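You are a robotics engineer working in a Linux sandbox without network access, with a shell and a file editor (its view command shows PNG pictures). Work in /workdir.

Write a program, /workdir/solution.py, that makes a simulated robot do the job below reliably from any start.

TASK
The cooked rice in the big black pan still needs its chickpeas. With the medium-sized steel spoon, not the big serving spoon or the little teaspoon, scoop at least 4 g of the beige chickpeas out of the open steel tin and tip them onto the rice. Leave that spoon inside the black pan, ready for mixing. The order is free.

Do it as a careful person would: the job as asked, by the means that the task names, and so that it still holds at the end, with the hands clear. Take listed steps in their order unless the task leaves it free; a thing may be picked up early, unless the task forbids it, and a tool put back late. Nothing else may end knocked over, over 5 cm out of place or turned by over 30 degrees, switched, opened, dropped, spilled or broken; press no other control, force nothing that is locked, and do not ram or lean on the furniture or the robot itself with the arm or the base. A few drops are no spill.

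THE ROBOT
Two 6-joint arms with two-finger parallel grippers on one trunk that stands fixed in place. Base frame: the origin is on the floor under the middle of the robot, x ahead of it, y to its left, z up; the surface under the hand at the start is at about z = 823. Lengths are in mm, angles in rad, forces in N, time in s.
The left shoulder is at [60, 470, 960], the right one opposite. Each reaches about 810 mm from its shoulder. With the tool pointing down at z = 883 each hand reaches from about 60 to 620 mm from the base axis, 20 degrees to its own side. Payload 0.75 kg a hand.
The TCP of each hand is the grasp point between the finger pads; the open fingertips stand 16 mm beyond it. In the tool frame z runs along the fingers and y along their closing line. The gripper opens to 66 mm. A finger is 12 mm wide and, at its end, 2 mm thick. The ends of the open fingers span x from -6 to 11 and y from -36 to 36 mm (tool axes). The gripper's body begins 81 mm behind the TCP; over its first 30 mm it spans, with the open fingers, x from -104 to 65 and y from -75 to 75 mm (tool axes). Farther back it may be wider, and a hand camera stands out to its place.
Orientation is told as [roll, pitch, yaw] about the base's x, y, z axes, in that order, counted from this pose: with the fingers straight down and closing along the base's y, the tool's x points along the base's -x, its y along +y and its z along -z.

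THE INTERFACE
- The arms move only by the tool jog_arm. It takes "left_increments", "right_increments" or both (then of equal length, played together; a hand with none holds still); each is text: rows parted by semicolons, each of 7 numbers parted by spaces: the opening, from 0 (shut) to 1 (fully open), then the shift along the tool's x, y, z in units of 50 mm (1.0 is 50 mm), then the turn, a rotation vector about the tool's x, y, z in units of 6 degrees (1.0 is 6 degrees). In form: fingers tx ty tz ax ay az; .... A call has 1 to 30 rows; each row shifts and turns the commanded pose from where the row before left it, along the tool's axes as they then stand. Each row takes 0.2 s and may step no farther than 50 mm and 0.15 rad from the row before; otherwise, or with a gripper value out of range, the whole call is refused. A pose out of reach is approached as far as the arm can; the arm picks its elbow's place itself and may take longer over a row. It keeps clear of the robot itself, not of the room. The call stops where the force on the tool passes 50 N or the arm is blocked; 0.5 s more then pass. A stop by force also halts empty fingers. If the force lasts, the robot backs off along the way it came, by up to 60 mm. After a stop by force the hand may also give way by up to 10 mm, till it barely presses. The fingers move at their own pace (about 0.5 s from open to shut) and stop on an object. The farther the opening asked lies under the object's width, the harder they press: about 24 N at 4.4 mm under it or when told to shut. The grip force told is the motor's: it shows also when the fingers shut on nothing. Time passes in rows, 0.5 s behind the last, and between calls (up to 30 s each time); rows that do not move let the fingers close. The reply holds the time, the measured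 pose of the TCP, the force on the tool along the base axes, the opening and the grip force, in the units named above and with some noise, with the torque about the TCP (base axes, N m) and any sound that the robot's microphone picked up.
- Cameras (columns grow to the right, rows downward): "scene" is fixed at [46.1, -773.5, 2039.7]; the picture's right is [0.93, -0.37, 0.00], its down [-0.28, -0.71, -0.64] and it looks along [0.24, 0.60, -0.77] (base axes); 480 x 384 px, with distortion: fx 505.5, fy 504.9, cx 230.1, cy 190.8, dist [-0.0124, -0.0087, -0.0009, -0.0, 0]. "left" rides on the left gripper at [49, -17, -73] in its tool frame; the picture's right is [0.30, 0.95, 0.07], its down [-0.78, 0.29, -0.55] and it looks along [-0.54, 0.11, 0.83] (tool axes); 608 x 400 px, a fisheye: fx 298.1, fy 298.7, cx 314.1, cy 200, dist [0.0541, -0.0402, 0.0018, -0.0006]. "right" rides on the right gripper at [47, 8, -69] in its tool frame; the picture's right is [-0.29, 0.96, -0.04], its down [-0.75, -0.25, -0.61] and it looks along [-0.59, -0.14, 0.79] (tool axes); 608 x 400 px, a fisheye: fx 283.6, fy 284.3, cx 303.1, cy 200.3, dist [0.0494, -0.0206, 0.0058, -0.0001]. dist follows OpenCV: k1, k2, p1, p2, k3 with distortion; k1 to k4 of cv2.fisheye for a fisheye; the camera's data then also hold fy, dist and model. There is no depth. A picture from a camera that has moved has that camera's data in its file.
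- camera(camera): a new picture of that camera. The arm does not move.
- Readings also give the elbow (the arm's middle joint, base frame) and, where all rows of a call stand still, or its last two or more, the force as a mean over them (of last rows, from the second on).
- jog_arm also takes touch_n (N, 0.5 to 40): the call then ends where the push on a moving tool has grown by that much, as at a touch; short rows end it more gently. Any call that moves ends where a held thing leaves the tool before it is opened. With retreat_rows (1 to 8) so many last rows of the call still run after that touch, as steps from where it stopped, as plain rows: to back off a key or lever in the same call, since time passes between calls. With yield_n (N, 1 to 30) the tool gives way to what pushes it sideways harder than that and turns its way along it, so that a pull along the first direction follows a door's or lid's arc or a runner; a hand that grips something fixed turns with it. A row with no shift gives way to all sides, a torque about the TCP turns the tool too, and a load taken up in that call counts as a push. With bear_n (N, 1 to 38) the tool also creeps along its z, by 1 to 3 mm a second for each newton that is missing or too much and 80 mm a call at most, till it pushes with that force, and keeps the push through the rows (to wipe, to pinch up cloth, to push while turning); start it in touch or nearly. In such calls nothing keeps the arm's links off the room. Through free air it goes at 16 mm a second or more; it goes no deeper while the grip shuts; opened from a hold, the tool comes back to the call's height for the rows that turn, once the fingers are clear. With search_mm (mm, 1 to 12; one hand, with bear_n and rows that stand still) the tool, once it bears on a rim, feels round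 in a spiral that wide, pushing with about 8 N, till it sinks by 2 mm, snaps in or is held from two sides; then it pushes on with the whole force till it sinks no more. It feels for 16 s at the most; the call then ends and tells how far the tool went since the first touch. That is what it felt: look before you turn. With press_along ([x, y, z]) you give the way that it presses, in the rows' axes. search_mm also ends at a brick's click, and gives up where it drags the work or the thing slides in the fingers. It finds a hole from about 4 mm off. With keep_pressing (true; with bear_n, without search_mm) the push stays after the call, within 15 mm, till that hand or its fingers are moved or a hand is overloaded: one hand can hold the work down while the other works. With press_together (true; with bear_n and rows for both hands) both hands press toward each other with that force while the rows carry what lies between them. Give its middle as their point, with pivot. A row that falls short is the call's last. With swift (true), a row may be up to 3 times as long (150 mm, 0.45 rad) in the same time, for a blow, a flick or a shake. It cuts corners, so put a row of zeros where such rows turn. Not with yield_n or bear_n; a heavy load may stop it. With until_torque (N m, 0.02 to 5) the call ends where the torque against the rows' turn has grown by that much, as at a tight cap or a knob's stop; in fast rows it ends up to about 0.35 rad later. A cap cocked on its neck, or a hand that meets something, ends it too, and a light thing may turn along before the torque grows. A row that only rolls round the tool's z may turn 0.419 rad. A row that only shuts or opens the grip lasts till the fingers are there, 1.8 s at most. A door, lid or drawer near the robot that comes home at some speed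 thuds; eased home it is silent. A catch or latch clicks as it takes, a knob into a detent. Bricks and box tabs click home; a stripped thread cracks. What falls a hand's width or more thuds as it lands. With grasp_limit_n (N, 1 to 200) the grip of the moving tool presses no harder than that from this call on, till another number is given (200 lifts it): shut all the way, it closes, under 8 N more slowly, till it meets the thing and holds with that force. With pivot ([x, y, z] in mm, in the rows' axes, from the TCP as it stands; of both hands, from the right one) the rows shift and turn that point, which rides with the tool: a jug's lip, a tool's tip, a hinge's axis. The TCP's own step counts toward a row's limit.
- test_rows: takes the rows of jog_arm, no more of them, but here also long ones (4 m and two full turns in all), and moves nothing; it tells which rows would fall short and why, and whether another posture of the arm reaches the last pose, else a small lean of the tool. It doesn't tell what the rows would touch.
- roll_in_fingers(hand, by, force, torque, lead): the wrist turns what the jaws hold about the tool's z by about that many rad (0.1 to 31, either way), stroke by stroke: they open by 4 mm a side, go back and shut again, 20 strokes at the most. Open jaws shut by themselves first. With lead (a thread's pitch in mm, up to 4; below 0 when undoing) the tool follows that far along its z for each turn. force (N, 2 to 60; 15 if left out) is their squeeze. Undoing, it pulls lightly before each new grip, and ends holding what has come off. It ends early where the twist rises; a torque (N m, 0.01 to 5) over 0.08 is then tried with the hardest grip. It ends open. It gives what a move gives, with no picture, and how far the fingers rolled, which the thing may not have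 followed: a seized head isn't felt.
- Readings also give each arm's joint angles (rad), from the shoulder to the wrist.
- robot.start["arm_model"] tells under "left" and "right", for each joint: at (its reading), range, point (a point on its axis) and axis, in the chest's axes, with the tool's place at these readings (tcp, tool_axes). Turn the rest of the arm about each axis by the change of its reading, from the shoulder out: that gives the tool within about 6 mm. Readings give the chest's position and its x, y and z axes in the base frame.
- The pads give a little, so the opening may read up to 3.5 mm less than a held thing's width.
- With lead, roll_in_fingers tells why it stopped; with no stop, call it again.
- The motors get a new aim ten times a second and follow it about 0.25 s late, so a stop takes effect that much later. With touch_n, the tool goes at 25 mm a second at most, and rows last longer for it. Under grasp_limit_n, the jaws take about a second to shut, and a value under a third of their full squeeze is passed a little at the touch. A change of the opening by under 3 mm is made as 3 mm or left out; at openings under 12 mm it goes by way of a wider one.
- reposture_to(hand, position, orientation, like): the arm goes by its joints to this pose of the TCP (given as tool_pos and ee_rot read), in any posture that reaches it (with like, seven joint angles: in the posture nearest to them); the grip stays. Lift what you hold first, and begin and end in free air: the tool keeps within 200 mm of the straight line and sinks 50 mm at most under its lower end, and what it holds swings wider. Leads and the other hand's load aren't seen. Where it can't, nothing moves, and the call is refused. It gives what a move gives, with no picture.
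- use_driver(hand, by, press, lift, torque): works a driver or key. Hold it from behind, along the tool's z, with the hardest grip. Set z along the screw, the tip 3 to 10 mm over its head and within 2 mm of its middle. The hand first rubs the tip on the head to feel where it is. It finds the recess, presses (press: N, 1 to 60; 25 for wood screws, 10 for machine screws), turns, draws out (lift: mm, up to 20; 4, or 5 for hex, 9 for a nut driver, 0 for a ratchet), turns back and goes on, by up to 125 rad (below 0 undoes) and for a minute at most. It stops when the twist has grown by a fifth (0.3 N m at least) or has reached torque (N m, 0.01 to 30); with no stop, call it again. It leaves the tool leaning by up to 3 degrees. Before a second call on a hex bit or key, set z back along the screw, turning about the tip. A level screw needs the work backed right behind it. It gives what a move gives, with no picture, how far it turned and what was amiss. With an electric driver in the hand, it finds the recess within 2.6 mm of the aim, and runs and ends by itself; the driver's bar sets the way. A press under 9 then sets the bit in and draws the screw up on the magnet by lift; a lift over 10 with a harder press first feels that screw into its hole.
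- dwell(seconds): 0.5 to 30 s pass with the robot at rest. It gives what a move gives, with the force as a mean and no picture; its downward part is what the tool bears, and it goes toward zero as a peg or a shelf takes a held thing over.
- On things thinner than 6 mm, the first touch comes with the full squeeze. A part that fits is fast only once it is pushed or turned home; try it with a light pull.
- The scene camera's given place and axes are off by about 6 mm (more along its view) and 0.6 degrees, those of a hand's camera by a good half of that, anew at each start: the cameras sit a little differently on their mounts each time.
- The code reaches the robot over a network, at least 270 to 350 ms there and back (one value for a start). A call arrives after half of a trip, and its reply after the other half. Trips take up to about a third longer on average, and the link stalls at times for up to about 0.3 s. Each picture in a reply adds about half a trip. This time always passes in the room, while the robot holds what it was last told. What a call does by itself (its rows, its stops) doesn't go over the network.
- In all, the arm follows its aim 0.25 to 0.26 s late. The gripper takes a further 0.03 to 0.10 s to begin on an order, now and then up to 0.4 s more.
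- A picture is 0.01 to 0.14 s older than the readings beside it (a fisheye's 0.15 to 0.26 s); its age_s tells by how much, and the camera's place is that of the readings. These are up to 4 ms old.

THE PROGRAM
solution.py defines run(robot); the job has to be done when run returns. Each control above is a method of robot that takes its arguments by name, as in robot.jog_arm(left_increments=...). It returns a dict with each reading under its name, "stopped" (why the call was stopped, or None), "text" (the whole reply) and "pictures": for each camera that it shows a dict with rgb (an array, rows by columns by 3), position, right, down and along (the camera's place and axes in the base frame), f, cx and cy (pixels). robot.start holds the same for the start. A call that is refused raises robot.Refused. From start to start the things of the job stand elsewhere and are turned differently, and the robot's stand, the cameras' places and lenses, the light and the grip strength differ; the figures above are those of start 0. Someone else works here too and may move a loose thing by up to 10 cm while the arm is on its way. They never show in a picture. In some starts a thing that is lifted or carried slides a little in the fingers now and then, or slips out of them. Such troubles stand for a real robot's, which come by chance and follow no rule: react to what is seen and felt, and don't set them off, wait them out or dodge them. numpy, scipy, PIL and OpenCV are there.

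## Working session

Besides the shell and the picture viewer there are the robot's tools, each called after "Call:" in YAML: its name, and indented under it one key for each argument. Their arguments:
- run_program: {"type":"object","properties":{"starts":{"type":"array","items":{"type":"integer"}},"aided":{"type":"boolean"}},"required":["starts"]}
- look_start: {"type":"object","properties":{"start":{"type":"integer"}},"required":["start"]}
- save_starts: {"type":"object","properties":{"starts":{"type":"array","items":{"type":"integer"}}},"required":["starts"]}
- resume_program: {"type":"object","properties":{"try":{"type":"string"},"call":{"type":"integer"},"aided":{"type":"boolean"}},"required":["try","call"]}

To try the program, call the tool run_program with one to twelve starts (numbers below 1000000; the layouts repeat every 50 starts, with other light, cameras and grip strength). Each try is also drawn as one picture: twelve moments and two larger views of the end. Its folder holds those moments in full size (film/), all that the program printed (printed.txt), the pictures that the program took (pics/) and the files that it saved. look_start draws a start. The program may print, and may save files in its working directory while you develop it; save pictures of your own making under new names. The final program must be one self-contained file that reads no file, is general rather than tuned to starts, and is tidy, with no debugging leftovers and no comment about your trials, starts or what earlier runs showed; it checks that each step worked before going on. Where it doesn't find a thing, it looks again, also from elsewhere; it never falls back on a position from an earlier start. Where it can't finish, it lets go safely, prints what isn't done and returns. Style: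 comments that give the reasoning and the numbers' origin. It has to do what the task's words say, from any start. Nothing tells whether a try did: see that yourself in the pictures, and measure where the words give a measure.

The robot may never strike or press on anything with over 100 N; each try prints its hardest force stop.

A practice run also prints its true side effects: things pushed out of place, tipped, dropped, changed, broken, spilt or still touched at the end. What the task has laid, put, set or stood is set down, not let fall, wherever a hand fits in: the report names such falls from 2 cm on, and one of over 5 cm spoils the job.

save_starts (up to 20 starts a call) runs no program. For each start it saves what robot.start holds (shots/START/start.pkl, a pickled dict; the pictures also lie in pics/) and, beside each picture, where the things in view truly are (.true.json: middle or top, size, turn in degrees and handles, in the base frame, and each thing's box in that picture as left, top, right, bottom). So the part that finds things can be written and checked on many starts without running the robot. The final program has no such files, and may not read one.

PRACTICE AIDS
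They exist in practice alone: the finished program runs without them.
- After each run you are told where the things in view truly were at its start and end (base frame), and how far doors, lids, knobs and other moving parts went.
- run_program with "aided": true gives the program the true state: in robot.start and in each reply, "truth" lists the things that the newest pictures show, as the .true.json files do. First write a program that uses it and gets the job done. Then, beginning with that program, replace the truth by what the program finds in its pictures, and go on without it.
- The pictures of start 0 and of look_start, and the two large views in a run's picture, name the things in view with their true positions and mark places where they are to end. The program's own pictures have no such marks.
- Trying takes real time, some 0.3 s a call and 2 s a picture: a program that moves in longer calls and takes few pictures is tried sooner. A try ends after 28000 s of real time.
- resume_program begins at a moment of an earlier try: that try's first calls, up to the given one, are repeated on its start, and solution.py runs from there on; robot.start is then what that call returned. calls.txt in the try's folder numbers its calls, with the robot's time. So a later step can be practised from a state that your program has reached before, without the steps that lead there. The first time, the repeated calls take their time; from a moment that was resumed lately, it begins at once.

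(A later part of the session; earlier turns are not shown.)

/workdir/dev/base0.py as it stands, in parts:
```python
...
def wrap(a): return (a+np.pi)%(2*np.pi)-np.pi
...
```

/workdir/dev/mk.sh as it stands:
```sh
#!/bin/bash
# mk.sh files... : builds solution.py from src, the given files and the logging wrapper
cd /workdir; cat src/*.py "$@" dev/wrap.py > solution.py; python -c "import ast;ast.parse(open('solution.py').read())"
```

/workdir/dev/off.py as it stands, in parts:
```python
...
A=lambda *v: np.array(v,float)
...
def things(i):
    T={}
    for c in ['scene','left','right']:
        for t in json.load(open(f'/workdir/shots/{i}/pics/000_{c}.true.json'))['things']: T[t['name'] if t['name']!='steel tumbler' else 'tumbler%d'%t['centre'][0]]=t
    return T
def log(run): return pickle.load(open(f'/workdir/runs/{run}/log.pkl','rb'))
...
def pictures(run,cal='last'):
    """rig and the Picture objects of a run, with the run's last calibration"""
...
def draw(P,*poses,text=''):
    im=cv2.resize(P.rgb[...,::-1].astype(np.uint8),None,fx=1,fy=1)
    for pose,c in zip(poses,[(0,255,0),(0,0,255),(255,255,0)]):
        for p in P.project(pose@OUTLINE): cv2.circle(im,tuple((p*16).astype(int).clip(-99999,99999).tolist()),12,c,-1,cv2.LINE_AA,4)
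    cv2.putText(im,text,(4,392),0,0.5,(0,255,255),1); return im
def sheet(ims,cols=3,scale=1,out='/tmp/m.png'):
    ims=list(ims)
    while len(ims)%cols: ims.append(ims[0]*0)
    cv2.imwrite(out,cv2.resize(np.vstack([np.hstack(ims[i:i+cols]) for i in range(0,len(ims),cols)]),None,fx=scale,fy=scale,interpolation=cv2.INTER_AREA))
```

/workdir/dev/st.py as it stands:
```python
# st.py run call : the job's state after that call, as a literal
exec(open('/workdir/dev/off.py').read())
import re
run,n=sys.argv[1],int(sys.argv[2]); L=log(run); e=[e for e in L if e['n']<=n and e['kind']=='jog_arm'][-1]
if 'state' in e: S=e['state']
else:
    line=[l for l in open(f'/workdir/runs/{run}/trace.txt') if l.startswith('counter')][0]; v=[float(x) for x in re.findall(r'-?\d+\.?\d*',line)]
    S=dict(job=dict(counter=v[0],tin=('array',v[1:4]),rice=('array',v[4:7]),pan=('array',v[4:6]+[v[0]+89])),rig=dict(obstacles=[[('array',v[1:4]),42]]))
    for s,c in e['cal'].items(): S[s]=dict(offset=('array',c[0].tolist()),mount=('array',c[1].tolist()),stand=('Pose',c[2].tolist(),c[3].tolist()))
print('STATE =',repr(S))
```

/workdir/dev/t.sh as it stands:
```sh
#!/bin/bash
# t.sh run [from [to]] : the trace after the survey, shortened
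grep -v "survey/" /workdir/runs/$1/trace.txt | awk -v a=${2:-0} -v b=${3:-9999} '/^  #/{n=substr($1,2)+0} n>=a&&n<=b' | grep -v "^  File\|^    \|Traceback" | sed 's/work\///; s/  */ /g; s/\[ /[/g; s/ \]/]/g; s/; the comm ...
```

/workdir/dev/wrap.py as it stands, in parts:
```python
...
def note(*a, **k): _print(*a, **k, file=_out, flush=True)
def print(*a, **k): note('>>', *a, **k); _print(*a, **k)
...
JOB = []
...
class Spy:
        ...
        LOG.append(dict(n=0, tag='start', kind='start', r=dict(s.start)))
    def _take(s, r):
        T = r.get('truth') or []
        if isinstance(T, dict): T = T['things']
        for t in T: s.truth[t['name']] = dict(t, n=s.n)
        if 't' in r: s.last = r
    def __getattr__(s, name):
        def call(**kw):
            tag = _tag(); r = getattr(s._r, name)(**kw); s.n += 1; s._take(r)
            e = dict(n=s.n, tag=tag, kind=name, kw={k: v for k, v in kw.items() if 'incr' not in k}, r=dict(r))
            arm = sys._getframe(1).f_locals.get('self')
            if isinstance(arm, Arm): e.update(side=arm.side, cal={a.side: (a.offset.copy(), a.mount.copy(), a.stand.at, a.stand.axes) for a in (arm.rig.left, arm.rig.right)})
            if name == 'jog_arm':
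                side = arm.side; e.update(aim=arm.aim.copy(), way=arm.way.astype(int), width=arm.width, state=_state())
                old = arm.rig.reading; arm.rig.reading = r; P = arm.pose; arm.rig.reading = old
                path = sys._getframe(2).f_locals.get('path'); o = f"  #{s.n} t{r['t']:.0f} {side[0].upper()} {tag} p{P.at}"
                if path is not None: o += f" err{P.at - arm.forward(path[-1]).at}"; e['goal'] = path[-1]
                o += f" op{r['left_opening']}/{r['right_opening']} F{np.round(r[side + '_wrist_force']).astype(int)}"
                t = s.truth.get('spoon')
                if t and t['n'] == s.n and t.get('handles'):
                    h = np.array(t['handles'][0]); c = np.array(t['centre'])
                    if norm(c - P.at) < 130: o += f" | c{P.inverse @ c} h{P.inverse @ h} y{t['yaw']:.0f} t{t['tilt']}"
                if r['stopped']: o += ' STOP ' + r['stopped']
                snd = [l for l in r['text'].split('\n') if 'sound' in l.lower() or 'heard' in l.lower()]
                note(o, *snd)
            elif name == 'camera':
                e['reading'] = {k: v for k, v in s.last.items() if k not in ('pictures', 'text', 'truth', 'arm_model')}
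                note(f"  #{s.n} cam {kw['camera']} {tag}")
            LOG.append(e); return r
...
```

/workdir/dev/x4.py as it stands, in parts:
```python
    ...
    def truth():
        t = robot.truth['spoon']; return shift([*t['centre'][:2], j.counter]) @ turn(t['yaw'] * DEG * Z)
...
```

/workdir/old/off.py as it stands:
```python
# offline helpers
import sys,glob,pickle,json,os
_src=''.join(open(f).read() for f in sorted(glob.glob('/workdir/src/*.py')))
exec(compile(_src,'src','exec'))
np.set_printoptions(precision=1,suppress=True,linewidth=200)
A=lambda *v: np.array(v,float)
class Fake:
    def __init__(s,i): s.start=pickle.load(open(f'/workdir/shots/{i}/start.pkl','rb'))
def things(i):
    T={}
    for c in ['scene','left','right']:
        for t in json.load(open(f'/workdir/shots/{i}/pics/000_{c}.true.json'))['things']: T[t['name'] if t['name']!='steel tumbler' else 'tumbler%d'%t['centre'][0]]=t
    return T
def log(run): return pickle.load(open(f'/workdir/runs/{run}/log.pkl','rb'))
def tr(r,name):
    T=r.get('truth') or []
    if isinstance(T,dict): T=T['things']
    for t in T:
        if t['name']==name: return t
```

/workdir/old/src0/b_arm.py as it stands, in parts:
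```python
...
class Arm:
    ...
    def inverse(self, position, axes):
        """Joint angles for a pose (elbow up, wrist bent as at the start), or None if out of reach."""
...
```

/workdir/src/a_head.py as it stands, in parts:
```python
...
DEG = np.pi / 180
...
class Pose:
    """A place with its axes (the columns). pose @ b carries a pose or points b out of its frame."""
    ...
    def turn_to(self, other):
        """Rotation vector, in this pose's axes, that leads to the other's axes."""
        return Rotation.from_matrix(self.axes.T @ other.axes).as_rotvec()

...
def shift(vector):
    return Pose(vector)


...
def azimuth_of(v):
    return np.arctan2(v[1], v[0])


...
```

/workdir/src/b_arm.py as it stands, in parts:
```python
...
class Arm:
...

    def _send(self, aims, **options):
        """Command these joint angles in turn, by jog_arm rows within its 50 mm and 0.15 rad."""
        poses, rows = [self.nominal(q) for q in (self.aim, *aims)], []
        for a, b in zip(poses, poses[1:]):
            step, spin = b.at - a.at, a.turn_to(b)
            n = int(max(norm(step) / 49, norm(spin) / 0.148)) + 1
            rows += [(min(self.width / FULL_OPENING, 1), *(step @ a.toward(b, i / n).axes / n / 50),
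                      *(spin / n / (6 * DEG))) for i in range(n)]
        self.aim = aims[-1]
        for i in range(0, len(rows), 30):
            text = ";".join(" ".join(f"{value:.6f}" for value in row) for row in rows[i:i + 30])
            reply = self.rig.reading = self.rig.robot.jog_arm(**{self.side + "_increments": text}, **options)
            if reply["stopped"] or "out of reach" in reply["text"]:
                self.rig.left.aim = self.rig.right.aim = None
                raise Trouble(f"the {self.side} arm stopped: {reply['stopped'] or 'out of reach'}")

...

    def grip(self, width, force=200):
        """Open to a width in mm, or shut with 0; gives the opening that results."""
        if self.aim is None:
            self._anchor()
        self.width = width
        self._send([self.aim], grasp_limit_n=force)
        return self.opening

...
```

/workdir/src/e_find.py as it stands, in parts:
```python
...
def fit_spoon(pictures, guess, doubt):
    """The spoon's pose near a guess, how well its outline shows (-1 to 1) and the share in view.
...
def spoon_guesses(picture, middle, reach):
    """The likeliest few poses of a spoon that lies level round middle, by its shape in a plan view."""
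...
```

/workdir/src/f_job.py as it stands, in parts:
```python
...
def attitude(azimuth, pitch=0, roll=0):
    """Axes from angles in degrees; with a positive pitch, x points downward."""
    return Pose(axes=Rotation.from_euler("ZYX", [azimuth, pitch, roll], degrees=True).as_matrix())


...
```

Call:
resume_program:
  try: "021_start0"
  call: 53
  aided: true

```text
start 0: the program ran to its end; ended at 448 s after 130 calls; force stops 0; side effects: the hand isn't clear of dessert spoon; picture: runs/022_start0/film.png
truly, at the start (base frame, mm): spoon middle [408.0, -154.0, 832.0], turned 168.0 degrees; chickpea tin middle [490.0, -2.0, 873.0], turned -65.0 degrees; black cooking pan middle [470.0, 329.0, 880.0], turned -54.0 degrees; tea pan middle [438.0, -619.0, 872.0], turned -65.0 degrees; steel tumbler middle [573.0, 77.0, 869.0], turned -73.0 degrees
truly, at the end (base frame, mm): spoon middle [469.0, -155.0, 832.0], turned 180.0 degrees; chickpea tin middle [490.0, -2.0, 873.0], turned -65.0 degrees; black cooking pan middle [470.0, 329.0, 880.0], turned -54.0 degrees; steel tumbler middle [648.0, -63.0, 869.0], turned -110.0 degrees; teaspoon middle [655.0, -222.0, 828.0], turned -90.0 degrees; steel rice spoon middle [599.0, -328.0, 835.0], turned -72.0 degrees; steel tumbler middle [573.0, 77.0, 869.0], turned -73.0 degrees; lemon middle [730.0, -162.0, 843.0], turned -75.0 degrees; lump of jaggery middle [748.0, -69.0, 840.0], turned -60.0 degrees; lump of jaggery middle [760.0, -33.0, 839.0], turned -71.0 degrees; jaggery bowl middle [772.0, -57.0, 841.0], turned -86.0 degrees; lump of jaggery middle [783.0, -81.0, 841.0], turned -73.0 degrees; lump of jaggery middle [796.0, -45.0, 838.0], turned -73.0 degrees; large burner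 knob middle [701.0, -453.0, 869.0], turned to 0.0 degrees (shut 0.0, open 180.0); tea pan middle [438.0, -619.0, 872.0], turned -65.0 degrees; sponge middle [318.0, 797.0, 839.0]
truly, parts that move: large burner knob turns from 0 (shut) to 180 (open) degrees: 0 at the start, 0 to 0 on the way, 0 at the end; left pot cupboard door turns from 0 (shut) to 108 (open) degrees: 0 at the start, 0 to 0 on the way, 0 at the end
```

```bash
cd /workdir && grep ">>\|CRASH\|Error" runs/022_start0/trace.txt
```

```text
>> | 10 | 200 | op5.8 f23 t2 (-7,10) | LOST  stopped in row 7 (r
>> | 10 | 8 | op5.5 f7 t14 (-8,8) | op5.2 f8 t14 (-8,9) | op5.2 f7 t16 (-6,9) | op5.2 f7 t16 (-7,10) | op5.2 f7 t14 (-8,8)
>> | -15 | 200 | op7.5 f24 t17 (17,9) | op7.5 f24 t17 (17,10) | LOST m is out of reach
>> | -15 | 8 | op7.8 f13 t17 (18,9) | op7.8 f13 t17 (18,9) | LOST m is out of reach
>> | 10 | 4 | op6.2 f6 t9 (-6,10) | op6.2 f6 t9 (-5,10) | op6.2 f6 t21 (-6,12) | op6.2 f6 t21 (-6,11) | op6.2 f6 t9 (-7,11)
>> | 22 | 200 | op3.5 f24 t8 (-20,8) | op3.5 f24 t8 (-20,8) | op3.5 f24 t22 (-20,8) | op3.5 f24 t22 (-20,8) | op3.5 f24 t8 (-21,8)
>> | 10 | 200 | op5.8 f24 t6 (-6,10) | LOST  stopped in row 8 (r
>> | 10 | 8 | op6.0 f8 t15 (-6,10) | op6.0 f8 t15 (-6,10) | op6.0 f8 t45 (-5,11) | op6.0 f8 t45 (-5,10) | op6.0 f8 t15 (-6,10)
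>> | -15 | 200 | op7.8 f24 t17 (19,9) | op7.8 f24 t18 (20,10) | LOST m is out of reach
>> | -15 | 8 | op8.2 f8 t4 (16,7) | op8.2 f8 t4 (16,7) | LOST m is out of reach
>> | 10 | 4 | op6.2 f3 t8 (-8,9) | op5.5 f4 t17 (-9,9) | op5.5 f4 t44 (-8,8) | op5.5 f4 t44 (-8,9) | op5.5 f4 t17 (-9,8)
>> | 22 | 200 | op3.5 f24 t15 (-19,7) | op4.0 f24 t13 (-20,5) | op4.0 f25 t38 (-20,6) | op4.0 f24 t38 (-19,6) | op4.0 f24 t12 (-20,6)
>> | 10 | 200 | op5.0 f24 t17 (-8,8) | op5.0 f24 t18 (-8,8) | op5.0 f24 t47 (-7,9) | op5.0 f24 t48 (-8,9) | op5.0 f23 t17 (-9,9)
>> | 10 | 8 | op4.8 f8 t7 (-8,7) | op4.8 f7 t7 (-8,7) | op4.8 f7 t37 (-7,8) | op4.8 f7 t37 (-8,8) | op4.8 f7 t7 (-8,8)
>> | -15 | 200 | op8.0 f24 t0 (18,10) | op8.0 f24 t0 (20,10) | LOST m is out of reach
>> | -15 | 8 | op8.2 f9 t3 (17,8) | op8.2 f9 t4 (17,8) | LOST m is out of reach
>> | 10 | 4 | op5.0 f4 t2 (-7,8) | op5.0 f5 t2 (-7,7) | op5.0 f5 t28 (-7,7) | op5.0 f5 t28 (-6,8) | op5.0 f5 t3 (-7,8)
>> | 22 | 200 | op4.0 f24 t4 (-18,10) | op4.0 f24 t4 (-18,9) | op4.0 f24 t33 (-18,10) | op4.0 f24 t33 (-18,10) | op4.0 f24 t3 (-18,10)
```

```bash
cd /workdir && cat > /tmp/v.py <<'E'
exec(open('/workdir/dev/off.py').read())
rig,Ps=pictures('021_start21')
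S=[p for p in Ps if p.n>50 and p.n<68]
print([(p.n,p.tag,p.truth['spoon']) for p in S][-1])
sheet([draw(p,text=str(p.n)) for p in S][:6],3,0.8)
E
python /tmp/v.py
```

```text
(67, 'work/search_spoon/look', {'name': 'spoon', 'centre': [267.0, -287.0, 832.0], 'size': [189.0, 39.0, 18.0], 'yaw': -4.0, 'tilt': 18, 'foot_top_z': [810.0, 854.0], 'handles': [[241.0, -285.0, 829.0]]})
```

View /tmp/m.png

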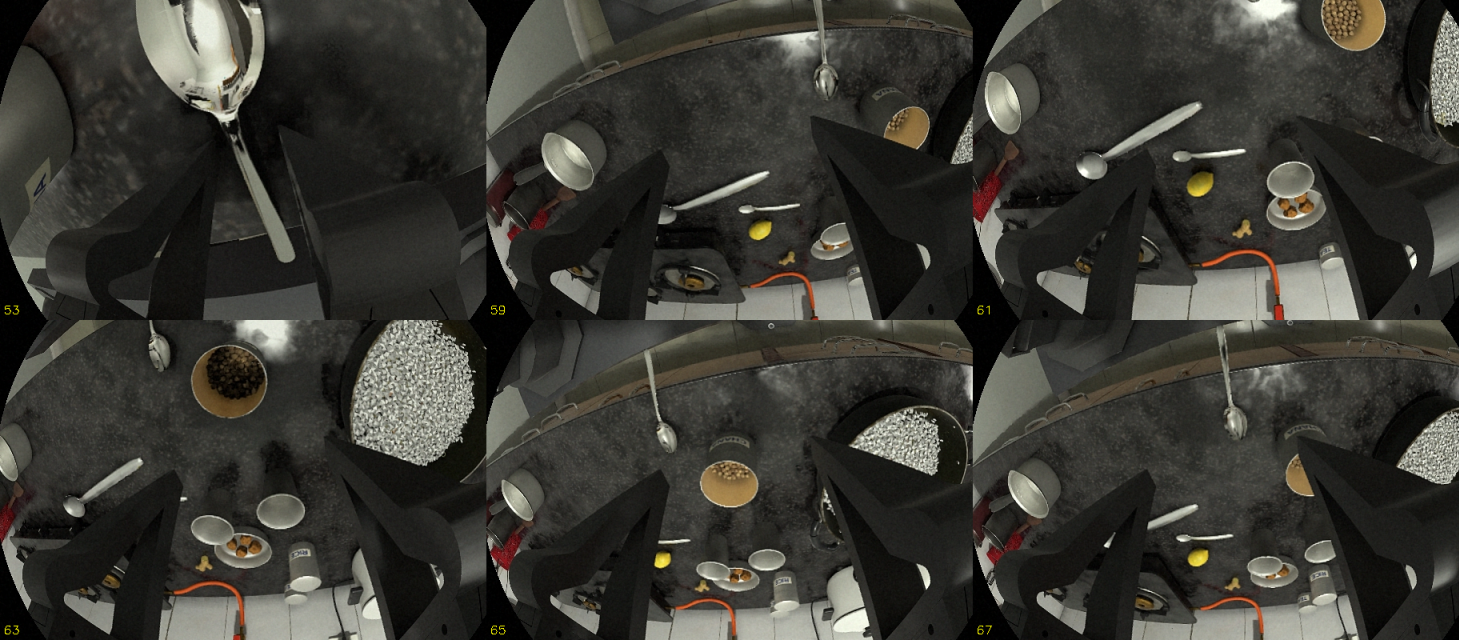

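```bash
cd /workdir && for r in runs/01[1-9]* runs/02*; do grep -H -B2 "left the tool" $r/trace.txt 2>/dev/null | grep "#" | cut -c1-150; done | head -50; cat > /tmp/v.py <<'E'
exec(open('/workdir/dev/off.py').read())
rig,Ps=pictures('021_start21')
S=[p for p in Ps if p.n>55 and p.n<68]
for p in S:
    print(p.n,[(g.at[:2].round(),round(azimuth_of(g.x)/DEG),np.round(fit_spoon(S,g,(6,3,0,0,0,3))[1],2)) for g in spoon_guesses(p,A(440,-260,829),300)])
print(fit_spoon(S,shift([268,-288,829])@attitude(-4),(6,3,0,0,0,3))[1:])
E
python /tmp/v.py
```

```text
runs/016_start1/trace.txt-  #99 t243 R work/scoop/move p[ 340.4 -189.1 1011.9] err[ 0.6  0.5 -1.7] op66.0/0.0 F[2 1 6] | c[25.4 -6.1 64.7] h[24.  -8.1
runs/016_start1/trace.txt:  #100 t247 R work/scoop/move p[ 333.7 -191.8  966.3] err[ 1.9  0.1 10.5] op66.0/0.0 F[-1 -2 -1] | c[21.5  0.2 56.1] h[23.8 
runs/016_start10/trace.txt-  #111 t278 L work/park/swing p[ 231.1  464.1 1122.2] err[ 1.1 -5.9  2.2] op65.9/1.7 F[10 -1  6]
runs/016_start10/trace.txt:  #112 t281 R work/lay_spoon/swing p[ 352.5 -249.  1067.8] err[-14.4 -91.3  -6.9] op65.9/0.0 F[1 0 1] STOP stopped in row 8
runs/018_start10/trace.txt-  #27 t312 R fast/swing p[ 354.5 -124.9 1075.4] err[-1.   0.  -2.4] op65.9/2.0 F[-2  2 -7] | c[ 4.6  1.7 48.9] h[ 8.1 -2.2 
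runs/018_start10/trace.txt-  #28 t316 R fast/swing p[ 284.2   62.8 1042.5] err[-2.2  0.8 -1.4] op65.9/2.0 F[ -4 -16   0] | c[ 6.3  3.  49.4] h[ 9.  -1
runs/018_start10/trace.txt:  #29 t319 R fast/swing p[ 355.3 -121.9 1078.5] err[-0.2  3.   0.7] op65.9/0.0 F[-1 -3 -2] STOP stopped in row 11 (right ha
runs/020_start10/trace.txt-  #174 t451 R weigh p[ 488.5 -130.7 1014.4] err[-1.  -3.7 -3. ] op65.9/2.0 F[ 1  0 -9]
runs/020_start10/trace.txt-  #175 t453 R weigh p[ 470.7 -132.8  980.1] err[-1.4 -2.9 -0.9] op65.9/0.0 F[2 2 4]
runs/020_start10/trace.txt:  #176 t454 R weigh p[ 470.7 -132.7  980.2] err[-18.9  -5.6 -37.2] op65.9/0.0 F[0 1 2] STOP stopped in row 1 (right hand): 
runs/021_start0/trace.txt-  #55 t125 R pick_up/shut_on_spoon/grip p[ 403.1 -156.8  843.3] op66.0/5.5 F[-14 -13   1] | c[-5.2  4.  11.3] h[-31.8   4.1 
runs/021_start0/trace.txt:  #56 t128 R work/pick_up/move p[ 402.7 -157.5  924.9] err[ -0.   -1.1 -46.8] op66.0/0.0 F[-5 -4 -2] | c[-21.8   2.7  92.8] 
runs/021_start10/trace.txt-  #70 t162 R pick_up/shut_on_spoon/grip p[ 385.3 -276.7  832.8] op65.9/5.6 F[ 9  4 -1] | c[-3.9  1.2  9.7] h[-30.1   1.2   
runs/021_start10/trace.txt:  #71 t166 R work/pick_up/move p[ 383.9 -274.2  962.8] err[-2.   2.5  0. ] op65.9/0.0 F[-3 -2 -4] STOP stopped in row 11 (r
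runs/021_start21/trace.txt-  #54 t124 R pick_up/shut_on_spoon/grip p[ 313.4 -299.7  848.4] op66.0/5.0 F[-10  -7   0] | c[-10.9  -1.7  11.4] h[-37.3  -
runs/021_start21/trace.txt:  #55 t128 R work/pick_up/move p[ 313.  -301.8  970.6] err[ 0.7 -2.2 -8.2] op66.0/0.0 F[5 3 4] STOP stopped in row 10 (righ
runs/022_start0/trace.txt-  #3 t126 R move p[ 404.3 -156.9  841.7] err[ 0.9 -0.4  0.2] op66.0/28.0 F[-14 -13   2] | c[-3.   3.6  9.7] h[-29.7   3.    
runs/022_start0/trace.txt-  #4 t128 R grip p[ 404.3 -156.9  841.7] op66.0/5.8 F[ -8 -10   2] | c[-4.   3.8  9.7] h[-29.7   3.    9.8] y168 t2
runs/022_start0/trace.txt:  #5 t130 R move p[ 404.3 -158.2  923.5] err[ 0.9 -1.7 -8. ] op66.0/0.0 F[-5 -4 -2] | c[-18.8   1.8  91.5] h[-45.2   2.4  91
runs/022_start0/trace.txt-  #45 t230 R move p[ 422.9 -158.3  841.8] err[ 0.4 -0.3  0.3] op66.0/28.5 F[-12 -11   2] | c[-3.4  3.3  9.8] h[-29.3   3.5  
runs/022_start0/trace.txt-  #46 t231 R grip p[ 423.4 -157.9  842.4] op66.0/5.8 F[-14 -12   1] | c[-2.7  3.7 10.4] h[-29.6   4.1  10.3] y165 t6
runs/022_start0/trace.txt:  #47 t234 R move p[ 423.3 -161.5  927.1] err[ 0.8 -3.4 -4.4] op66.0/0.0 F[-5 -5 -2] | c[-26.4   6.6  95. ] h[-52.7   9.2  9
59 [(array([ 512., -508.]), -75, np.float64(0.42)), (array([ 595., -432.]), -95, np.float64(0.53)), (array([ 592., -460.]), -95, np.float64(0.55)), (array([ 598., -412.]), 80, np.float64(0.55)), (array([ 282., -288.]), 0, np.float64(0.48))]
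61 [(array([ 512., -510.]), -80, np.float64(0.41)), (array([ 512., -510.]), 100, np.float64(0.34)), (array([ 592., -448.]), -100, np.float64(0.55)), (array([ 602., -368.]), 85, np.float64(0.46)), (array([ 600., -412.]), 80, np.float64(0.55))]
63 [(array([ 512., -508.]), -80, np.float64(0.4)), (array([ 518., -545.]), -85, np.float64(0.41)), (array([ 512., -508.]), 100, np.float64(0.34)), (array([ 518., -558.]), 90, np.float64(0.35)), (array([ 372., -268.]), 20, np.float64(0.14))]
65 [(array([ 272., -288.]), -10, np.float64(0.5)), (array([ 188., -215.]), 90, np.float64(0.39)), (array([ 188., -218.]), -90, np.float64(0.36)), (array([ 222., -550.]), -90, np.float64(0.35)), (array([ 222., -525.]), 90, np.float64(0.38))]
67 [(array([ 595., -428.]), -95, np.float64(0.53)), (array([ 270., -288.]), -5, np.float64(0.5)), (array([ 592., -452.]), -95, np.float64(0.55)), (array([ 595., -412.]), 85, np.float64(0.55)), (array([ 185., -305.]), -95, np.float64(0.37))]
(np.float64(0.512819436378777), np.float32(1.0))
```

```bash
cd /workdir && sed -i 's/^TRIALS.*/TRIALS = [(10, 8), (10, 200), (10,200), (10, 8), (10, 200), (10,200), (10, 8), (10, 200), (10,200), (10, 8), (10, 200), (10,200)]/; /attitude(20, 0, 30)/d; /dwell(seconds=8)/d' dev/x4.py && dev/mk.sh /tmp/st.py dev/x4.py
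```

```text
(no output)
```

Call:
resume_program:
  try: "021_start0"
  call: 53
  aided: true

```text
start 0: the program ran to its end; ended at 185 s after 36 calls; force stops 0; side effects: none; picture: runs/023_start0/film.png
truly, at the start (base frame, mm): spoon middle [408.0, -154.0, 832.0], turned 168.0 degrees; chickpea tin middle [490.0, -2.0, 873.0], turned -65.0 degrees; black cooking pan middle [470.0, 329.0, 880.0], turned -54.0 degrees; tea pan middle [438.0, -619.0, 872.0], turned -65.0 degrees; steel tumbler middle [573.0, 77.0, 869.0], turned -73.0 degrees
truly, at the end (base frame, mm): spoon middle [430.0, -155.0, 833.0], turned 152.0 degrees; chickpea tin middle [490.0, -2.0, 873.0], turned -65.0 degrees; black cooking pan middle [470.0, 329.0, 880.0], turned -54.0 degrees; steel tumbler middle [648.0, -63.0, 869.0], turned -110.0 degrees; teaspoon middle [655.0, -222.0, 828.0], turned -90.0 degrees; steel rice spoon middle [599.0, -329.0, 835.0], turned -72.0 degrees; steel tumbler middle [573.0, 77.0, 869.0], turned -73.0 degrees; lemon middle [730.0, -162.0, 843.0], turned -75.0 degrees; lump of jaggery middle [748.0, -69.0, 840.0], turned -60.0 degrees; lump of jaggery middle [760.0, -33.0, 839.0], turned -71.0 degrees; jaggery bowl middle [772.0, -57.0, 841.0], turned -86.0 degrees; lump of jaggery middle [783.0, -81.0, 841.0], turned -73.0 degrees; lump of jaggery middle [796.0, -45.0, 838.0], turned -73.0 degrees; large burner knob middle [701.0, -453.0, 869.0], turned to 0.0 degrees (shut 0.0, open 180.0); tea pan middle [438.0, -619.0, 872.0], turned -65.0 degrees; sponge middle [318.0, 797.0, 839.0]
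truly, parts that move: large burner knob turns from 0 (shut) to 180 (open) degrees: 0 at the start, 0 to 0 on the way, 0 at the end; left pot cupboard door turns from 0 (shut) to 108 (open) degrees: 0 at the start, 0 to 0 on the way, 0 at the end
```

```bash
cd /workdir && grep ">>\|CRASH\|Error" runs/023_start0/trace.txt
```

```text
>> | 10 | 8 | op6.0 f22 t4 (-6,9) | op6.2 f8 t4 (-6,10) | op6.2 f8 t4 (-6,9)
>> | 10 | 200 | op5.5 f23 t1 (-8,9) | LOST  stopped in row 6 (r
>> | 10 | 200 | op5.8 f24 t1 (-7,8) | LOST  stopped in row 7 (r
>> | 10 | 8 | op6.0 f22 t6 (-6,9) | op6.2 f8 t7 (-6,10) | op6.2 f9 t6 (-6,10)
>> | 10 | 200 | op5.0 f23 t3 (-9,8) | op4.8 f24 t43 (-10,3) | op1.0 f25 t103 (-8,0)
>> over
```

```bash
cd /workdir && sed -i 's/^TRIALS.*/TRIALS = [(10, 7), (4, 7), (14, 7), (10, 5), (10, 10), (7, 7)] * 5/' dev/x4.py && dev/mk.sh /tmp/st.py dev/x4.py
```

```text
(no output)
```

Call:
resume_program:
  try: "021_start0"
  call: 53
  aided: true

```text
start 0: the program ran to its end; ended at 526 s after 202 calls; force stops 0; side effects: the hand isn't clear of dessert spoon; picture: runs/024_start0/film.png
truly, at the start (base frame, mm): spoon middle [408.0, -154.0, 832.0], turned 168.0 degrees; chickpea tin middle [490.0, -2.0, 873.0], turned -65.0 degrees; black cooking pan middle [470.0, 329.0, 880.0], turned -54.0 degrees; tea pan middle [438.0, -619.0, 872.0], turned -65.0 degrees; steel tumbler middle [573.0, 77.0, 869.0], turned -73.0 degrees
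truly, at the end (base frame, mm): spoon middle [423.0, -143.0, 832.0], turned -179.0 degrees; chickpea tin middle [490.0, -2.0, 873.0], turned -65.0 degrees; black cooking pan middle [470.0, 329.0, 880.0], turned -54.0 degrees; steel tumbler middle [648.0, -63.0, 869.0], turned -110.0 degrees; teaspoon middle [655.0, -222.0, 828.0], turned -90.0 degrees; steel tumbler middle [573.0, 77.0, 869.0], turned -73.0 degrees; steel rice spoon middle [599.0, -329.0, 835.0], turned -72.0 degrees; lemon middle [730.0, -162.0, 843.0], turned -75.0 degrees; lump of jaggery middle [748.0, -69.0, 840.0], turned -60.0 degrees; lump of jaggery middle [760.0, -33.0, 839.0], turned -71.0 degrees; jaggery bowl middle [772.0, -57.0, 841.0], turned -86.0 degrees; lump of jaggery middle [783.0, -81.0, 841.0], turned -73.0 degrees; lump of jaggery middle [796.0, -45.0, 838.0], turned -73.0 degrees; large burner knob middle [701.0, -453.0, 869.0], turned to 0.0 degrees (shut 0.0, open 180.0); tea pan middle [438.0, -619.0, 872.0], turned -65.0 degrees; sponge middle [318.0, 797.0, 839.0]
truly, parts that move: large burner knob turns from 0 (shut) to 180 (open) degrees: 0 at the start, 0 to 0 on the way, 0 at the end; left pot cupboard door turns from 0 (shut) to 108 (open) degrees: 0 at the start, 0 to 0 on the way, 0 at the end
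```

```bash
cd /workdir && grep ">>\|CRASH\|Error" runs/024_start0/trace.txt; for s in 0 1 7 10; do echo == $s; dev/t.sh 021_start$s 57 | grep "review\|seen\|shut_on\|let_go/grip\|meeting" | sed 's/ p\[[^]]*\]//; s/ F\[[^]]*\]//'; done
```

```text
>> | 10 | 7 | op6.5 f6 t1 (-7,9) | op6.5 f5 t2 (-6,10) | op6.5 f6 t1 (-6,9)
>> | 4 | 7 | op6.0 f18 t1 (-0,10) | op6.0 f18 t2 (1,10) | op6.0 f18 t2 (-0,9)
>> | 14 | 7 | op4.5 f7 t2 (-12,8) | op4.5 f7 t2 (-10,8) | op4.5 f7 t2 (-11,8)
>> | 10 | 5 | op5.2 f4 t3 (-6,7) | op5.2 f4 t3 (-6,8) | op5.2 f5 t2 (-6,8)
>> | 10 | 10 | op5.0 f8 t4 (-7,7) | op5.0 f9 t4 (-7,7) | op5.0 f9 t4 (-6,8)
>> | 7 | 7 | op5.5 f8 t0 (-3,7) | op5.5 f7 t1 (-3,7) | op5.5 f7 t0 (-3,7)
>> | 10 | 7 | op6.2 f8 t2 (-7,9) | op6.2 f8 t2 (-7,9) | op6.2 f7 t2 (-7,9)
>> | 4 | 7 | op7.0 f6 t6 (0,9) | LOST  stopped in row 8 (r
>> | 14 | 7 | op4.0 f8 t4 (-12,6) | op4.0 f7 t5 (-11,7) | op4.0 f7 t5 (-12,6)
>> | 10 | 5 | op6.5 f6 t7 (-7,9) | op6.5 f6 t7 (-6,10) | op6.5 f6 t6 (-7,9)
>> | 10 | 10 | op5.8 f22 t4 (-7,12) | op6.0 f10 t4 (-7,13) | op6.0 f10 t4 (-7,12)
>> | 7 | 7 | op5.5 f7 t0 (-2,7) | op6.0 f6 t50 (-9,4) | op5.0 f6 t5 (-7,7)
>> | 10 | 7 | op5.0 f7 t2 (-8,8) | op5.0 f8 t3 (-7,7) | op5.0 f7 t2 (-7,8)
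>> | 4 | 7 | op6.8 f4 t2 (-3,10) | op6.8 f5 t2 (-3,10) | op6.8 f5 t2 (-3,10)
>> | 14 | 7 | op4.5 f7 t2 (-12,8) | op4.5 f7 t3 (-12,8) | op4.5 f7 t2 (-12,8)
>> | 10 | 5 | op5.2 f5 t2 (-6,9) | op5.5 f6 t45 (-7,3) | op2.8 f3 t53 (-7,5)
>> | 10 | 10 | op6.0 f11 t13 (-5,10) | op6.0 f11 t13 (-5,10) | op6.0 f11 t13 (-5,10)
>> | 7 | 7 | op6.2 f8 t17 (-3,9) | op6.2 f8 t17 (-2,9) | op6.2 f8 t17 (-2,8)
>> | 10 | 7 | op4.5 f7 t10 (-9,8) | op4.5 f7 t10 (-10,7) | op4.5 f7 t10 (-9,7)
>> | 4 | 7 | op6.5 f7 t17 (-1,9) | op6.5 f6 t18 (-1,9) | op6.5 f6 t18 (-1,10)
>> | 14 | 7 | op4.0 f8 t5 (-14,8) | op4.0 f7 t5 (-14,7) | op4.0 f7 t5 (-14,8)
>> | 10 | 5 | op5.2 f4 t2 (-7,7) | op5.2 f5 t3 (-6,8) | op5.2 f5 t3 (-5,7)
>> | 10 | 10 | op6.0 f9 t17 (-6,11) | op6.0 f8 t17 (-6,11) | op6.0 f9 t17 (-6,11)
>> | 7 | 7 | op6.0 f5 t14 (-5,9) | op6.0 f4 t12 (-4,8) | op6.0 f5 t12 (-5,9)
>> | 10 | 7 | op5.2 f8 t17 (-9,8) | op6.0 f7 t77 (-8,5) | op2.2 f7 t95 (-9,7)
>> | 4 | 7 | op5.5 f8 t9 (-2,7) | op5.5 f7 t9 (-0,7) | op5.5 f7 t9 (-1,7)
>> | 14 | 7 | op4.5 f7 t8 (-13,9) | op4.5 f6 t8 (-13,9) | op4.5 f8 t8 (-13,8)
>> | 10 | 5 | op6.5 f5 t4 (-6,9) | op6.5 f6 t4 (-7,9) | op6.5 f6 t4 (-6,8)
>> | 10 | 10 | op5.0 f10 t2 (-9,9) | op5.0 f10 t3 (-8,8) | op5.0 f9 t3 (-9,8)
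>> | 7 | 7 | op6.5 f6 t7 (-2,11) | op6.5 f6 t7 (-1,11) | op6.5 f6 t7 (-2,10)
== 0
 #73 t164 R pick_up/shut_on_spoon/grip op66.0/4.5 | c[-9.2 3.5 8.7] h[-35.9 4.5 8.7] y167 t7
meeting [0. 40. 0.] [15. 10. 45.] 90
 #82 t191 L hand_over/shut_on_spoon/grip op4.0/4.5 | c[22.9 -5.5 -0.3] h[-2.3 -1.6 6.1] y16 t52
 #83 t193 R hand_over/let_go/grip op1.8/43.5 | c[-6.3 -2.6 12.8] h[-32.4 -3.5 13.1] y13 t29
 #85 cam right change_grip/review_hold/look
review [1.4 -3.1 4.8] [-0. 0. 0.3] 0.88 0.81
 #90 t210 R hand_over/shut_on_spoon/grip op1.8/2.0 | c[-1.2 1.9 62.] h[-1. -0.6 35.7] y14 t30
 #91 t213 L hand_over/let_go/grip op43.5/1.8 | c[22.9 -9.6 1.5] h[-1.8 -3.2 6.7] y15 t32
tin seen [array([0. , 1.5, 0.])]
pan seen [array([0., 0., 0.])]
meeting [0. 0. 0.] [40. 20. 0.] 0
 #112 cam left hand_over/review_hold/look
review [2. -6.3 6.1] [-0. 0. -4.4] 0.79 0.75
 #115 t273 L hand_over/shut_on_spoon/grip op7.8/1.8 | c[21.6 -2.9 11.9] h[-4.5 -3.5 10.5] y39 t25
 #116 t276 R hand_over/let_go/grip op7.8/43.5 | c[2.9 2.4 64.6] h[2.1 -0.7 38.6] y39 t25
 #121 t285 R hand_over/shut_on_spoon/grip op7.8/1.8 | c[-2.8 3.4 64.6] h[-1.9 -0.8 38.5] y39 t25
 #122 t287 L hand_over/let_go/grip op43.8/1.8 | c[21.8 -4. 12.] h[-4.5 -3.1 9.6] y39 t25
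tin seen [array([-1.5, 3. , 0.])]
pan seen [array([-2., 0., 0.])]
meeting [0. 0. 0.] [40. 20. 0.] 0
 #143 cam left hand_over/review_hold/look
review [0.7 -2.4 -1.1] [-0. -0. -1.1] 0.77 0.75
 #146 t347 L hand_over/shut_on_spoon/grip op8.0/1.5 | c[25.3 -3.2 13.] h[-0.9 -4. 11.7] y39 t25
 #147 t348 R hand_over/let_go/grip op8.0/43.8 | c[0. 5.4 70.2] h[-0.8 1.3 43.9] y39 t25
 #152 t360 L set_down/let_go/grip op28.2/43.8 | c[24.8 -3.5 11.6] h[-1.5 -3.6 9.6] y40 t5
== 1
 #63 t154 L hand_over/shut_on_spoon/grip op1.7/5.5 | c[36.1 -6.1 8.6] h[10. -1.4 12.4] y-4 t29
 #64 t156 R hand_over/let_go/grip op1.4/44.4 | c[4.5 7.9 9.9] h[-21.2 5.3 10.2] y-4 t30
 #66 cam right change_grip/review_hold/look
review [-6.7 3.2 -10.6] [-0. -0. -2.] 0.87 0.71
 #74 t176 R hand_over/shut_on_spoon/grip op1.9/1.7 | c[9.5 0.8 73.5] h[8. -2. 47.6] y-5 t32
 #75 t177 L hand_over/let_go/grip op43.7/1.4 | c[36. -7.8 8.9] h[10.6 -1.4 11.6] y-4 t33
tin seen [array([0. , -1.5, 0.])]
pan seen [array([-2., 0., 0.])]
meeting [-40. 40. 0.] [40. 20. 0.] 57
 #96 cam left hand_over/review_hold/look
review [11.5 -18.8 -1.3] [0. 0. -4.1] 0.72 0.74
 #98 t238 L hand_over/shut_on_spoon/grip op7.9/0.0 | c[22.4 9. 9.1] h[-3.9 10.3 9.] y45 t20
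 #99 t239 R hand_over/let_go/grip op7.4/44.4 | c[15.3 0.1 65.1] h[15.9 -2.1 39.5] y41 t23
 #104 t250 L set_down/let_go/grip op27.6/44.4 | c[23. 10.3 8.6] h[-3.3 10.6 7.6] y40 t3
== 7
 #58 t132 R pick_up/shut_on_spoon/grip op66.0/5.6 | c[-5.7 -1.5 10.4] h[-31.9 -0.4 11.4] y-74 t6
meeting [-40. 40. 0.] [-0. 10. 25.] 132
 #65 t152 L hand_over/shut_on_spoon/grip op1.6/5.2 | c[23.4 -4.1 1.9] h[-2.2 0.4 6.9] y-4 t11
 #66 t154 R hand_over/let_go/grip op1.6/44.2 | c[-4.2 0.1 13.6] h[-30.6 -1.1 13.7] y-3 t13
 #68 cam right change_grip/review_hold/look
review [3.2 -1.1 0.7] [0. 0. -0.1] 0.89 0.76
 #72 t168 R hand_over/shut_on_spoon/grip op1.6/1.8 | c[0.1 0.5 62.7] h[0.4 -2.1 36.1] y-3 t15
 #73 t171 L hand_over/let_go/grip op43.6/1.6 | c[23.2 -7.7 2.] h[-2.7 -1.9 6.8] y-3 t18
tin seen [array([0. , 1.5, 0.])]
pan seen [array([-2., 0., 0.])]
meeting [0. 0. 0.] [40. 20. 0.] 0
 #95 cam left hand_over/review_hold/look
review [-4.3 -3.7 2.8] [-0. 0. -4.3] 0.8 0.54
 #97 t236 L hand_over/shut_on_spoon/grip op7.2/1.6 | c[19.3 -2.3 11.2] h[-7.2 -2.8 9.1] y38 t25
 #98 t237 R hand_over/let_go/grip op7.2/44.4 | c[2.3 4.8 64.1] h[0.9 0.7 38.4] y39 t25
 #103 t248 L set_down/let_go/grip op27.6/44.4 | c[19. -2.5 9.5] h[-7.3 -2.4 8.5] y40 t4
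== 10
 #70 t162 R pick_up/shut_on_spoon/grip op65.9/5.6 | c[-3.9 1.2 9.7] h[-30.1 1.2 9.7] y17 t3
 #92 t216 R pick_up/shut_on_spoon/grip op65.9/5.2 | c[-6.1 1.4 11.3] h[-31.7 0.3 12.2] y21 t7
meeting [-40. 40. 0.] [-0. 10. 25.] 132
 #99 t234 L hand_over/shut_on_spoon/grip op1.7/5.2 | c[25.8 -4.9 4.3] h[0.2 0.5 9.3] y-3 t14
 #100 t236 R hand_over/let_go/grip op1.7/44.2 | c[-4. 1.1 10.2] h[-30.5 -0. 10.4] y-3 t14
 #102 cam right change_grip/review_hold/look
review [1.2 -1.3 1.9] [-0. 0. 0.2] 0.86 0.82
 #106 t249 R hand_over/shut_on_spoon/grip op1.8/1.8 | c[4.6 -0.2 63.1] h[4. -2.8 37.4] y-3 t16
 #107 t251 L hand_over/let_go/grip op44.1/1.7 | c[24.9 -6.3 5.4] h[-0.1 -0.1 9.1] y-3 t18
tin seen [array([0. , -1.5, 0.])]
pan seen [array([0., 0., 0.])]
meeting [0. 0. 0.] [40. 20. 0.] 0
 #129 cam left hand_over/review_hold/look
review [0.9 -7. -0.5] [-0. 0. -5.5] 0.78 0.66
 #131 t312 L hand_over/shut_on_spoon/grip op8.1/1.5 | c[26.9 3.4 8.2] h[0.7 2.7 7.] y39 t24
 #132 t315 R hand_over/let_go/grip op8.1/44.0 | c[7.4 0. 70.6] h[6.5 -2.9 44.6] y39 t24
 #137 t325 L set_down/let_go/grip op28.1/44.0 | c[28.9 2.2 4.] h[1.9 1.7 3.9] y39 t3
```

```bash
cd /workdir && sed -i 's/^TRIALS.*/TRIALS = [(22, 200), (22, 10), (19, 200), (19, 10), (25, 200), (25, 10)] * 8/' dev/x4.py && dev/mk.sh /tmp/st.py dev/x4.py
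```

```text
(no output)
```

Call:
resume_program:
  try: "021_start0"
  call: 53
  aided: true

```text
start 0: the program ran to its end; ended at 717 s after 313 calls; force stops 0; side effects: the hand isn't clear of dessert spoon; picture: runs/025_start0/film.png
truly, at the start (base frame, mm): spoon middle [408.0, -154.0, 832.0], turned 168.0 degrees; chickpea tin middle [490.0, -2.0, 873.0], turned -65.0 degrees; black cooking pan middle [470.0, 329.0, 880.0], turned -54.0 degrees; tea pan middle [438.0, -619.0, 872.0], turned -65.0 degrees; steel tumbler middle [573.0, 77.0, 869.0], turned -73.0 degrees
truly, at the end (base frame, mm): spoon middle [420.0, -157.0, 832.0], turned -179.0 degrees; chickpea tin middle [490.0, -2.0, 873.0], turned -65.0 degrees; black cooking pan middle [470.0, 329.0, 880.0], turned -54.0 degrees; teaspoon middle [655.0, -222.0, 828.0], turned -90.0 degrees; steel tumbler middle [648.0, -63.0, 869.0], turned -110.0 degrees; steel rice spoon middle [599.0, -329.0, 835.0], turned -72.0 degrees; steel tumbler middle [573.0, 77.0, 869.0], turned -73.0 degrees; lemon middle [730.0, -162.0, 843.0], turned -75.0 degrees; lump of jaggery middle [748.0, -69.0, 840.0], turned -60.0 degrees; lump of jaggery middle [760.0, -33.0, 839.0], turned -71.0 degrees; jaggery bowl middle [772.0, -57.0, 841.0], turned -86.0 degrees; lump of jaggery middle [783.0, -81.0, 841.0], turned -73.0 degrees; lump of jaggery middle [796.0, -45.0, 838.0], turned -73.0 degrees; tea pan middle [438.0, -619.0, 872.0], turned -65.0 degrees; large burner knob middle [701.0, -453.0, 869.0], turned to 0.0 degrees (shut 0.0, open 180.0); sponge middle [318.0, 797.0, 839.0]
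truly, parts that move: large burner knob turns from 0 (shut) to 180 (open) degrees: 0 at the start, 0 to 0 on the way, 0 at the end; left pot cupboard door turns from 0 (shut) to 108 (open) degrees: 0 at the start, 0 to 0 on the way, 0 at the end
```

```bash
cd /workdir && grep ">>\|CRASH\|Error" runs/025_start0/trace.txt | cut -d'|' -f2-5
```

```text
 22 | 200 | op3.8 f24 t4 (-20,9) | op3.8 f24 t4 (-19,10) 
 22 | 10 | op3.8 f9 t2 (-18,8) | op3.8 f9 t2 (-18,9) 
 19 | 200 | op5.0 f24 t7 (-16,12) | op5.0 f24 t3 (-16,11) 
 19 | 10 | op3.5 f9 t10 (-18,8) | op3.5 f9 t10 (-18,7) 
 25 | 200 | op4.0 f24 t4 (-22,9) | op4.0 f24 t5 (-22,10) 
 25 | 10 | op4.5 f9 t14 (-20,10) | op4.5 f10 t15 (-19,11) 
 22 | 200 | op3.5 f24 t5 (-18,8) | op3.5 f24 t4 (-18,8) 
 22 | 10 | op3.5 f10 t2 (-19,9) | op3.8 f11 t5 (-20,7) 
 19 | 200 | op4.0 f24 t3 (-15,8) | op4.0 f24 t3 (-15,8) 
 19 | 10 | op4.0 f10 t1 (-17,9) | op3.8 f9 t59 (-9,-9) 
 25 | 200 | op3.5 f24 t5 (-23,8) | op3.5 f24 t5 (-23,8) 
 25 | 10 | op3.8 f10 t5 (-23,8) | op3.8 f10 t5 (-23,8) 
 22 | 200 | op3.8 f24 t2 (-21,9) | op3.8 f24 t3 (-20,9) 
 22 | 10 | op4.0 f12 t2 (-19,9) | op4.0 f12 t3 (-19,9) 
 19 | 200 | op3.8 f24 t3 (-17,8) | op3.8 f24 t3 (-16,9) 
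 19 | 10 | op3.8 f10 t1 (-16,7) | op3.8 f10 t1 (-17,7) 
 25 | 200 | op3.8 f24 t14 (-22,9) | op3.8 f24 t14 (-22,9) 
 25 | 10 | op3.5 f11 t10 (-24,8) | op3.5 f12 t10 (-24,7) 
 22 | 200 | op4.0 f24 t7 (-18,9) | op4.0 f24 t7 (-18,10) 
 22 | 10 | op3.5 f10 t2 (-21,9) | op3.5 f10 t1 (-20,8) 
 19 | 200 | op4.2 f24 t3 (-16,9) | op4.2 f24 t3 (-16,8) 
 19 | 10 | op4.0 f10 t3 (-16,9) | op4.0 f9 t3 (-17,9) 
 25 | 200 | op4.0 f24 t3 (-25,9) | op4.0 f24 t3 (-24,10) 
 25 | 10 | op3.8 f24 t0 (-23,9) | op3.8 f9 t0 (-23,8) 
 22 | 200 | op3.8 f24 t2 (-19,9) | op4.0 f24 t6 (-19,7) 
 22 | 10 | op3.5 f10 t0 (-21,8) | op3.5 f10 t0 (-20,8) 
 19 | 200 | op3.8 f24 t4 (-16,8) | op3.8 f24 t3 (-15,8) 
 19 | 10 | op4.5 f24 t26 (-16,10) | op4.5 f9 t40 (-14,-1) 
 25 | 200 | op4.0 f24 t12 (-21,10) | op4.0 f24 t11 (-21,9) 
 25 | 10 | op3.5 f10 t10 (-23,7) | op3.5 f10 t9 (-24,6) 
 22 | 200 | op4.0 f24 t0 (-18,10) | op4.0 f24 t0 (-18,10) 
 22 | 10 | op4.0 f10 t6 (-18,10) | op4.0 f10 t7 (-17,10) 
 19 | 200 | op4.2 f24 t4 (-16,8) | op4.2 f24 t4 (-15,8) 
 19 | 10 | op3.5 f10 t4 (-17,7) | op3.5 f10 t4 (-16,7) 
 25 | 200 | op3.8 f24 t0 (-23,8) | op3.8 f24 t0 (-23,9) 
 25 | 10 | op4.0 f10 t3 (-22,10) | op4.0 f10 t4 (-21,10) 
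 22 | 200 | op3.8 f24 t0 (-20,9) | op4.0 f24 t6 (-20,8) 
 22 | 10 | op3.8 f10 t1 (-18,8) | op3.8 f10 t1 (-19,9) 
 19 | 200 | op4.2 f24 t3 (-17,9) | op4.2 f24 t4 (-17,10) 
 19 | 10 | op4.2 f9 t6 (-16,8) | op4.2 f9 t6 (-16,9) 
 25 | 200 | op4.0 f24 t2 (-23,9) | op4.0 f24 t2 (-23,9) 
 25 | 10 | op3.5 f10 t4 (-21,8) | op3.5 f10 t4 (-22,7) 
 22 | 200 | op4.0 f24 t2 (-19,9) | op4.0 f24 t2 (-19,10) 
 22 | 10 | op3.5 f10 t11 (-20,8) | op3.8 f8 t9 (-21,7) 
 19 | 200 | op3.8 f24 t4 (-16,8) | op3.8 f24 t4 (-16,7) 
 19 | 10 | op3.5 f9 t1 (-17,7) | op3.5 f10 t1 (-17,7) 
 25 | 200 | op4.0 f23 t1 (-22,9) | op4.0 f24 t3 (-22,9) 
 25 | 10 | op3.0 f10 t11 (-23,6) | op3.0 f10 t11 (-23,5) 
```

```bash
cd /workdir && python - <<'E'
p='dev/wrap.py'; s=open(p).read()
s=s.replace("h = np.array(t['handles'][0]); c = np.array(t['centre'])","h = np.array(t['handles'][0]) + s.d(); c = np.array(t['centre']) + s.d()")
s=s.replace("    def _take(s, r):","""    def d(s):
        j = JOB[0]
        if not hasattr(j, 'dev_shift') and hasattr(j, 'tin') and 'chickpea tin' in s.truth:
            j.dev_shift = j.tin - 50 * Z - s.truth['chickpea tin']['centre']; note('frame shift', j.dev_shift)
        return getattr(j, 'dev_shift', 0)
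    def _take(s, r):""")
open(p,'w').write(s)
p='src/b_arm.py'; s=open(p).read()
s=s.replace('''    def _send(self, aims, **options):''','''    def _send(self, aims):''').replace(''', **options)''',''')''')
s=s.replace('''    def grip(self, width, force=200):''','''    def grip(self, width):''').replace(''', grasp_limit_n=force)''',')')
open(p,'w').write(s)
E
cat > dev/rev.py <<'E'
# rev.py runs : in-hand fits against the truth
exec(open('/workdir/dev/off.py').read())
def rich(v): return Pose(v[1],np.array(v[2])) if v[0]=='Pose' else np.array(v[1])
ims=[]
for run in sys.argv[1:]:
    rig,Ps=pictures(run); L=log(run); T0=things(int(run.split('start')[1])%50)
    for P in Ps:
        if 'review' not in P.tag: continue
        st=[e for e in L if e['n']<P.n and 'state' in e][-1]['state']; s0=[e for e in L if 'state' in e and 'tin' in e['state']['job']][0]['state']
        d=rich(s0['job']['tin'])-50*Z-T0['chickpea tin']['centre']
        rig.reading=P.e['reading']; a=P.arm.other; a.hold=rich(st[a.side]['hold']); S=a.spoon; t=P.truth['spoon']
        c,h=S.inverse@(d+t['centre']),S.inverse@(d+t['handles'][0])
        o=f"{run} {P.n} {a.side} true c{c-9*Z} h{h-[-26.5,0,8]} yaw{t['yaw']-azimuth_of(S.x)/DEG:.0f}"
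        for doubt in ((4,2,1,0,0,3),(5,4,0,0,0,4)):
            seen,con,sh=fit_spoon([P],S,doubt); o+=f" | {(S.inverse@seen).at} {S.turn_to(seen)[2]/DEG:.0f} {con:.2f}"
        print(o); ims.append(draw(P,seen,S,text=run))
sheet(ims[:9],3,0.8)
E
python dev/rev.py 021_start{0,1,7,10}
```

```text
021_start0 85 left true c[-0.  -1.2 -1.1] h[ 0.5 -1.  -0.7] yaw1 | [ 1.4 -3.1  4.8] 0 0.88 | [-1.6 -1.7  0. ] -0 0.87
021_start0 112 right true c[-0.7 -7.4 -6.1] h[-0.1 -5.9 -2.7] yaw-5 | [ 2.  -6.3  6.1] -4 0.79 | [ 1.8 -7.5  0. ] -5 0.74
021_start0 143 right true c[ 4.6 -1.  -5.7] h[ 4.  -0.9 -2.8] yaw-1 | [ 0.7 -2.4 -1.1] -1 0.77 | [ 0.6 -2.1 -0. ] -1 0.77
021_start1 66 left true c[ 6.  -0.5 -1.8] h[ 5.7  0.3 -0.8] yaw-1 | [ -6.7   3.2 -10.6] -2 0.87 | [ 0.6 -1.4  0. ] -3 0.81
021_start1 96 right true c[  3.5 -19.9  -1.1] h[  4.3 -17.1   1.3] yaw-8 | [ 11.5 -18.8  -1.3] -4 0.72 | [ -8.5 -16.7   0. ] -5 0.83
021_start7 68 left true c[ 0.   1.8 -2. ] h[ 0.   1.4 -1.2] yaw0 | [ 3.2 -1.1  0.7] -0 0.89 | [ 3.1 -0.8  0. ] -0 0.88
021_start7 95 right true c[-0.3 -1.8 -5.5] h[ 0.3 -0.3 -2.3] yaw-4 | [-4.3 -3.7  2.8] -4 0.80 | [-6.  -3.4  0. ] -4 0.80
021_start10 102 left true c[ 1.1  2.1 -1.6] h[ 1.1  2.7 -1. ] yaw0 | [ 1.2 -1.3  1.9] 0 0.86 | [ 0.7 -0.4  0. ] 0 0.86
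021_start10 129 right true c[ 9.1 -8.6 -3.6] h[ 9.7 -5.7 -0.3] yaw-8 | [ 0.9 -7.  -0.5] -5 0.78 | [ 2.2 -8.5  0. ] -7 0.82
```

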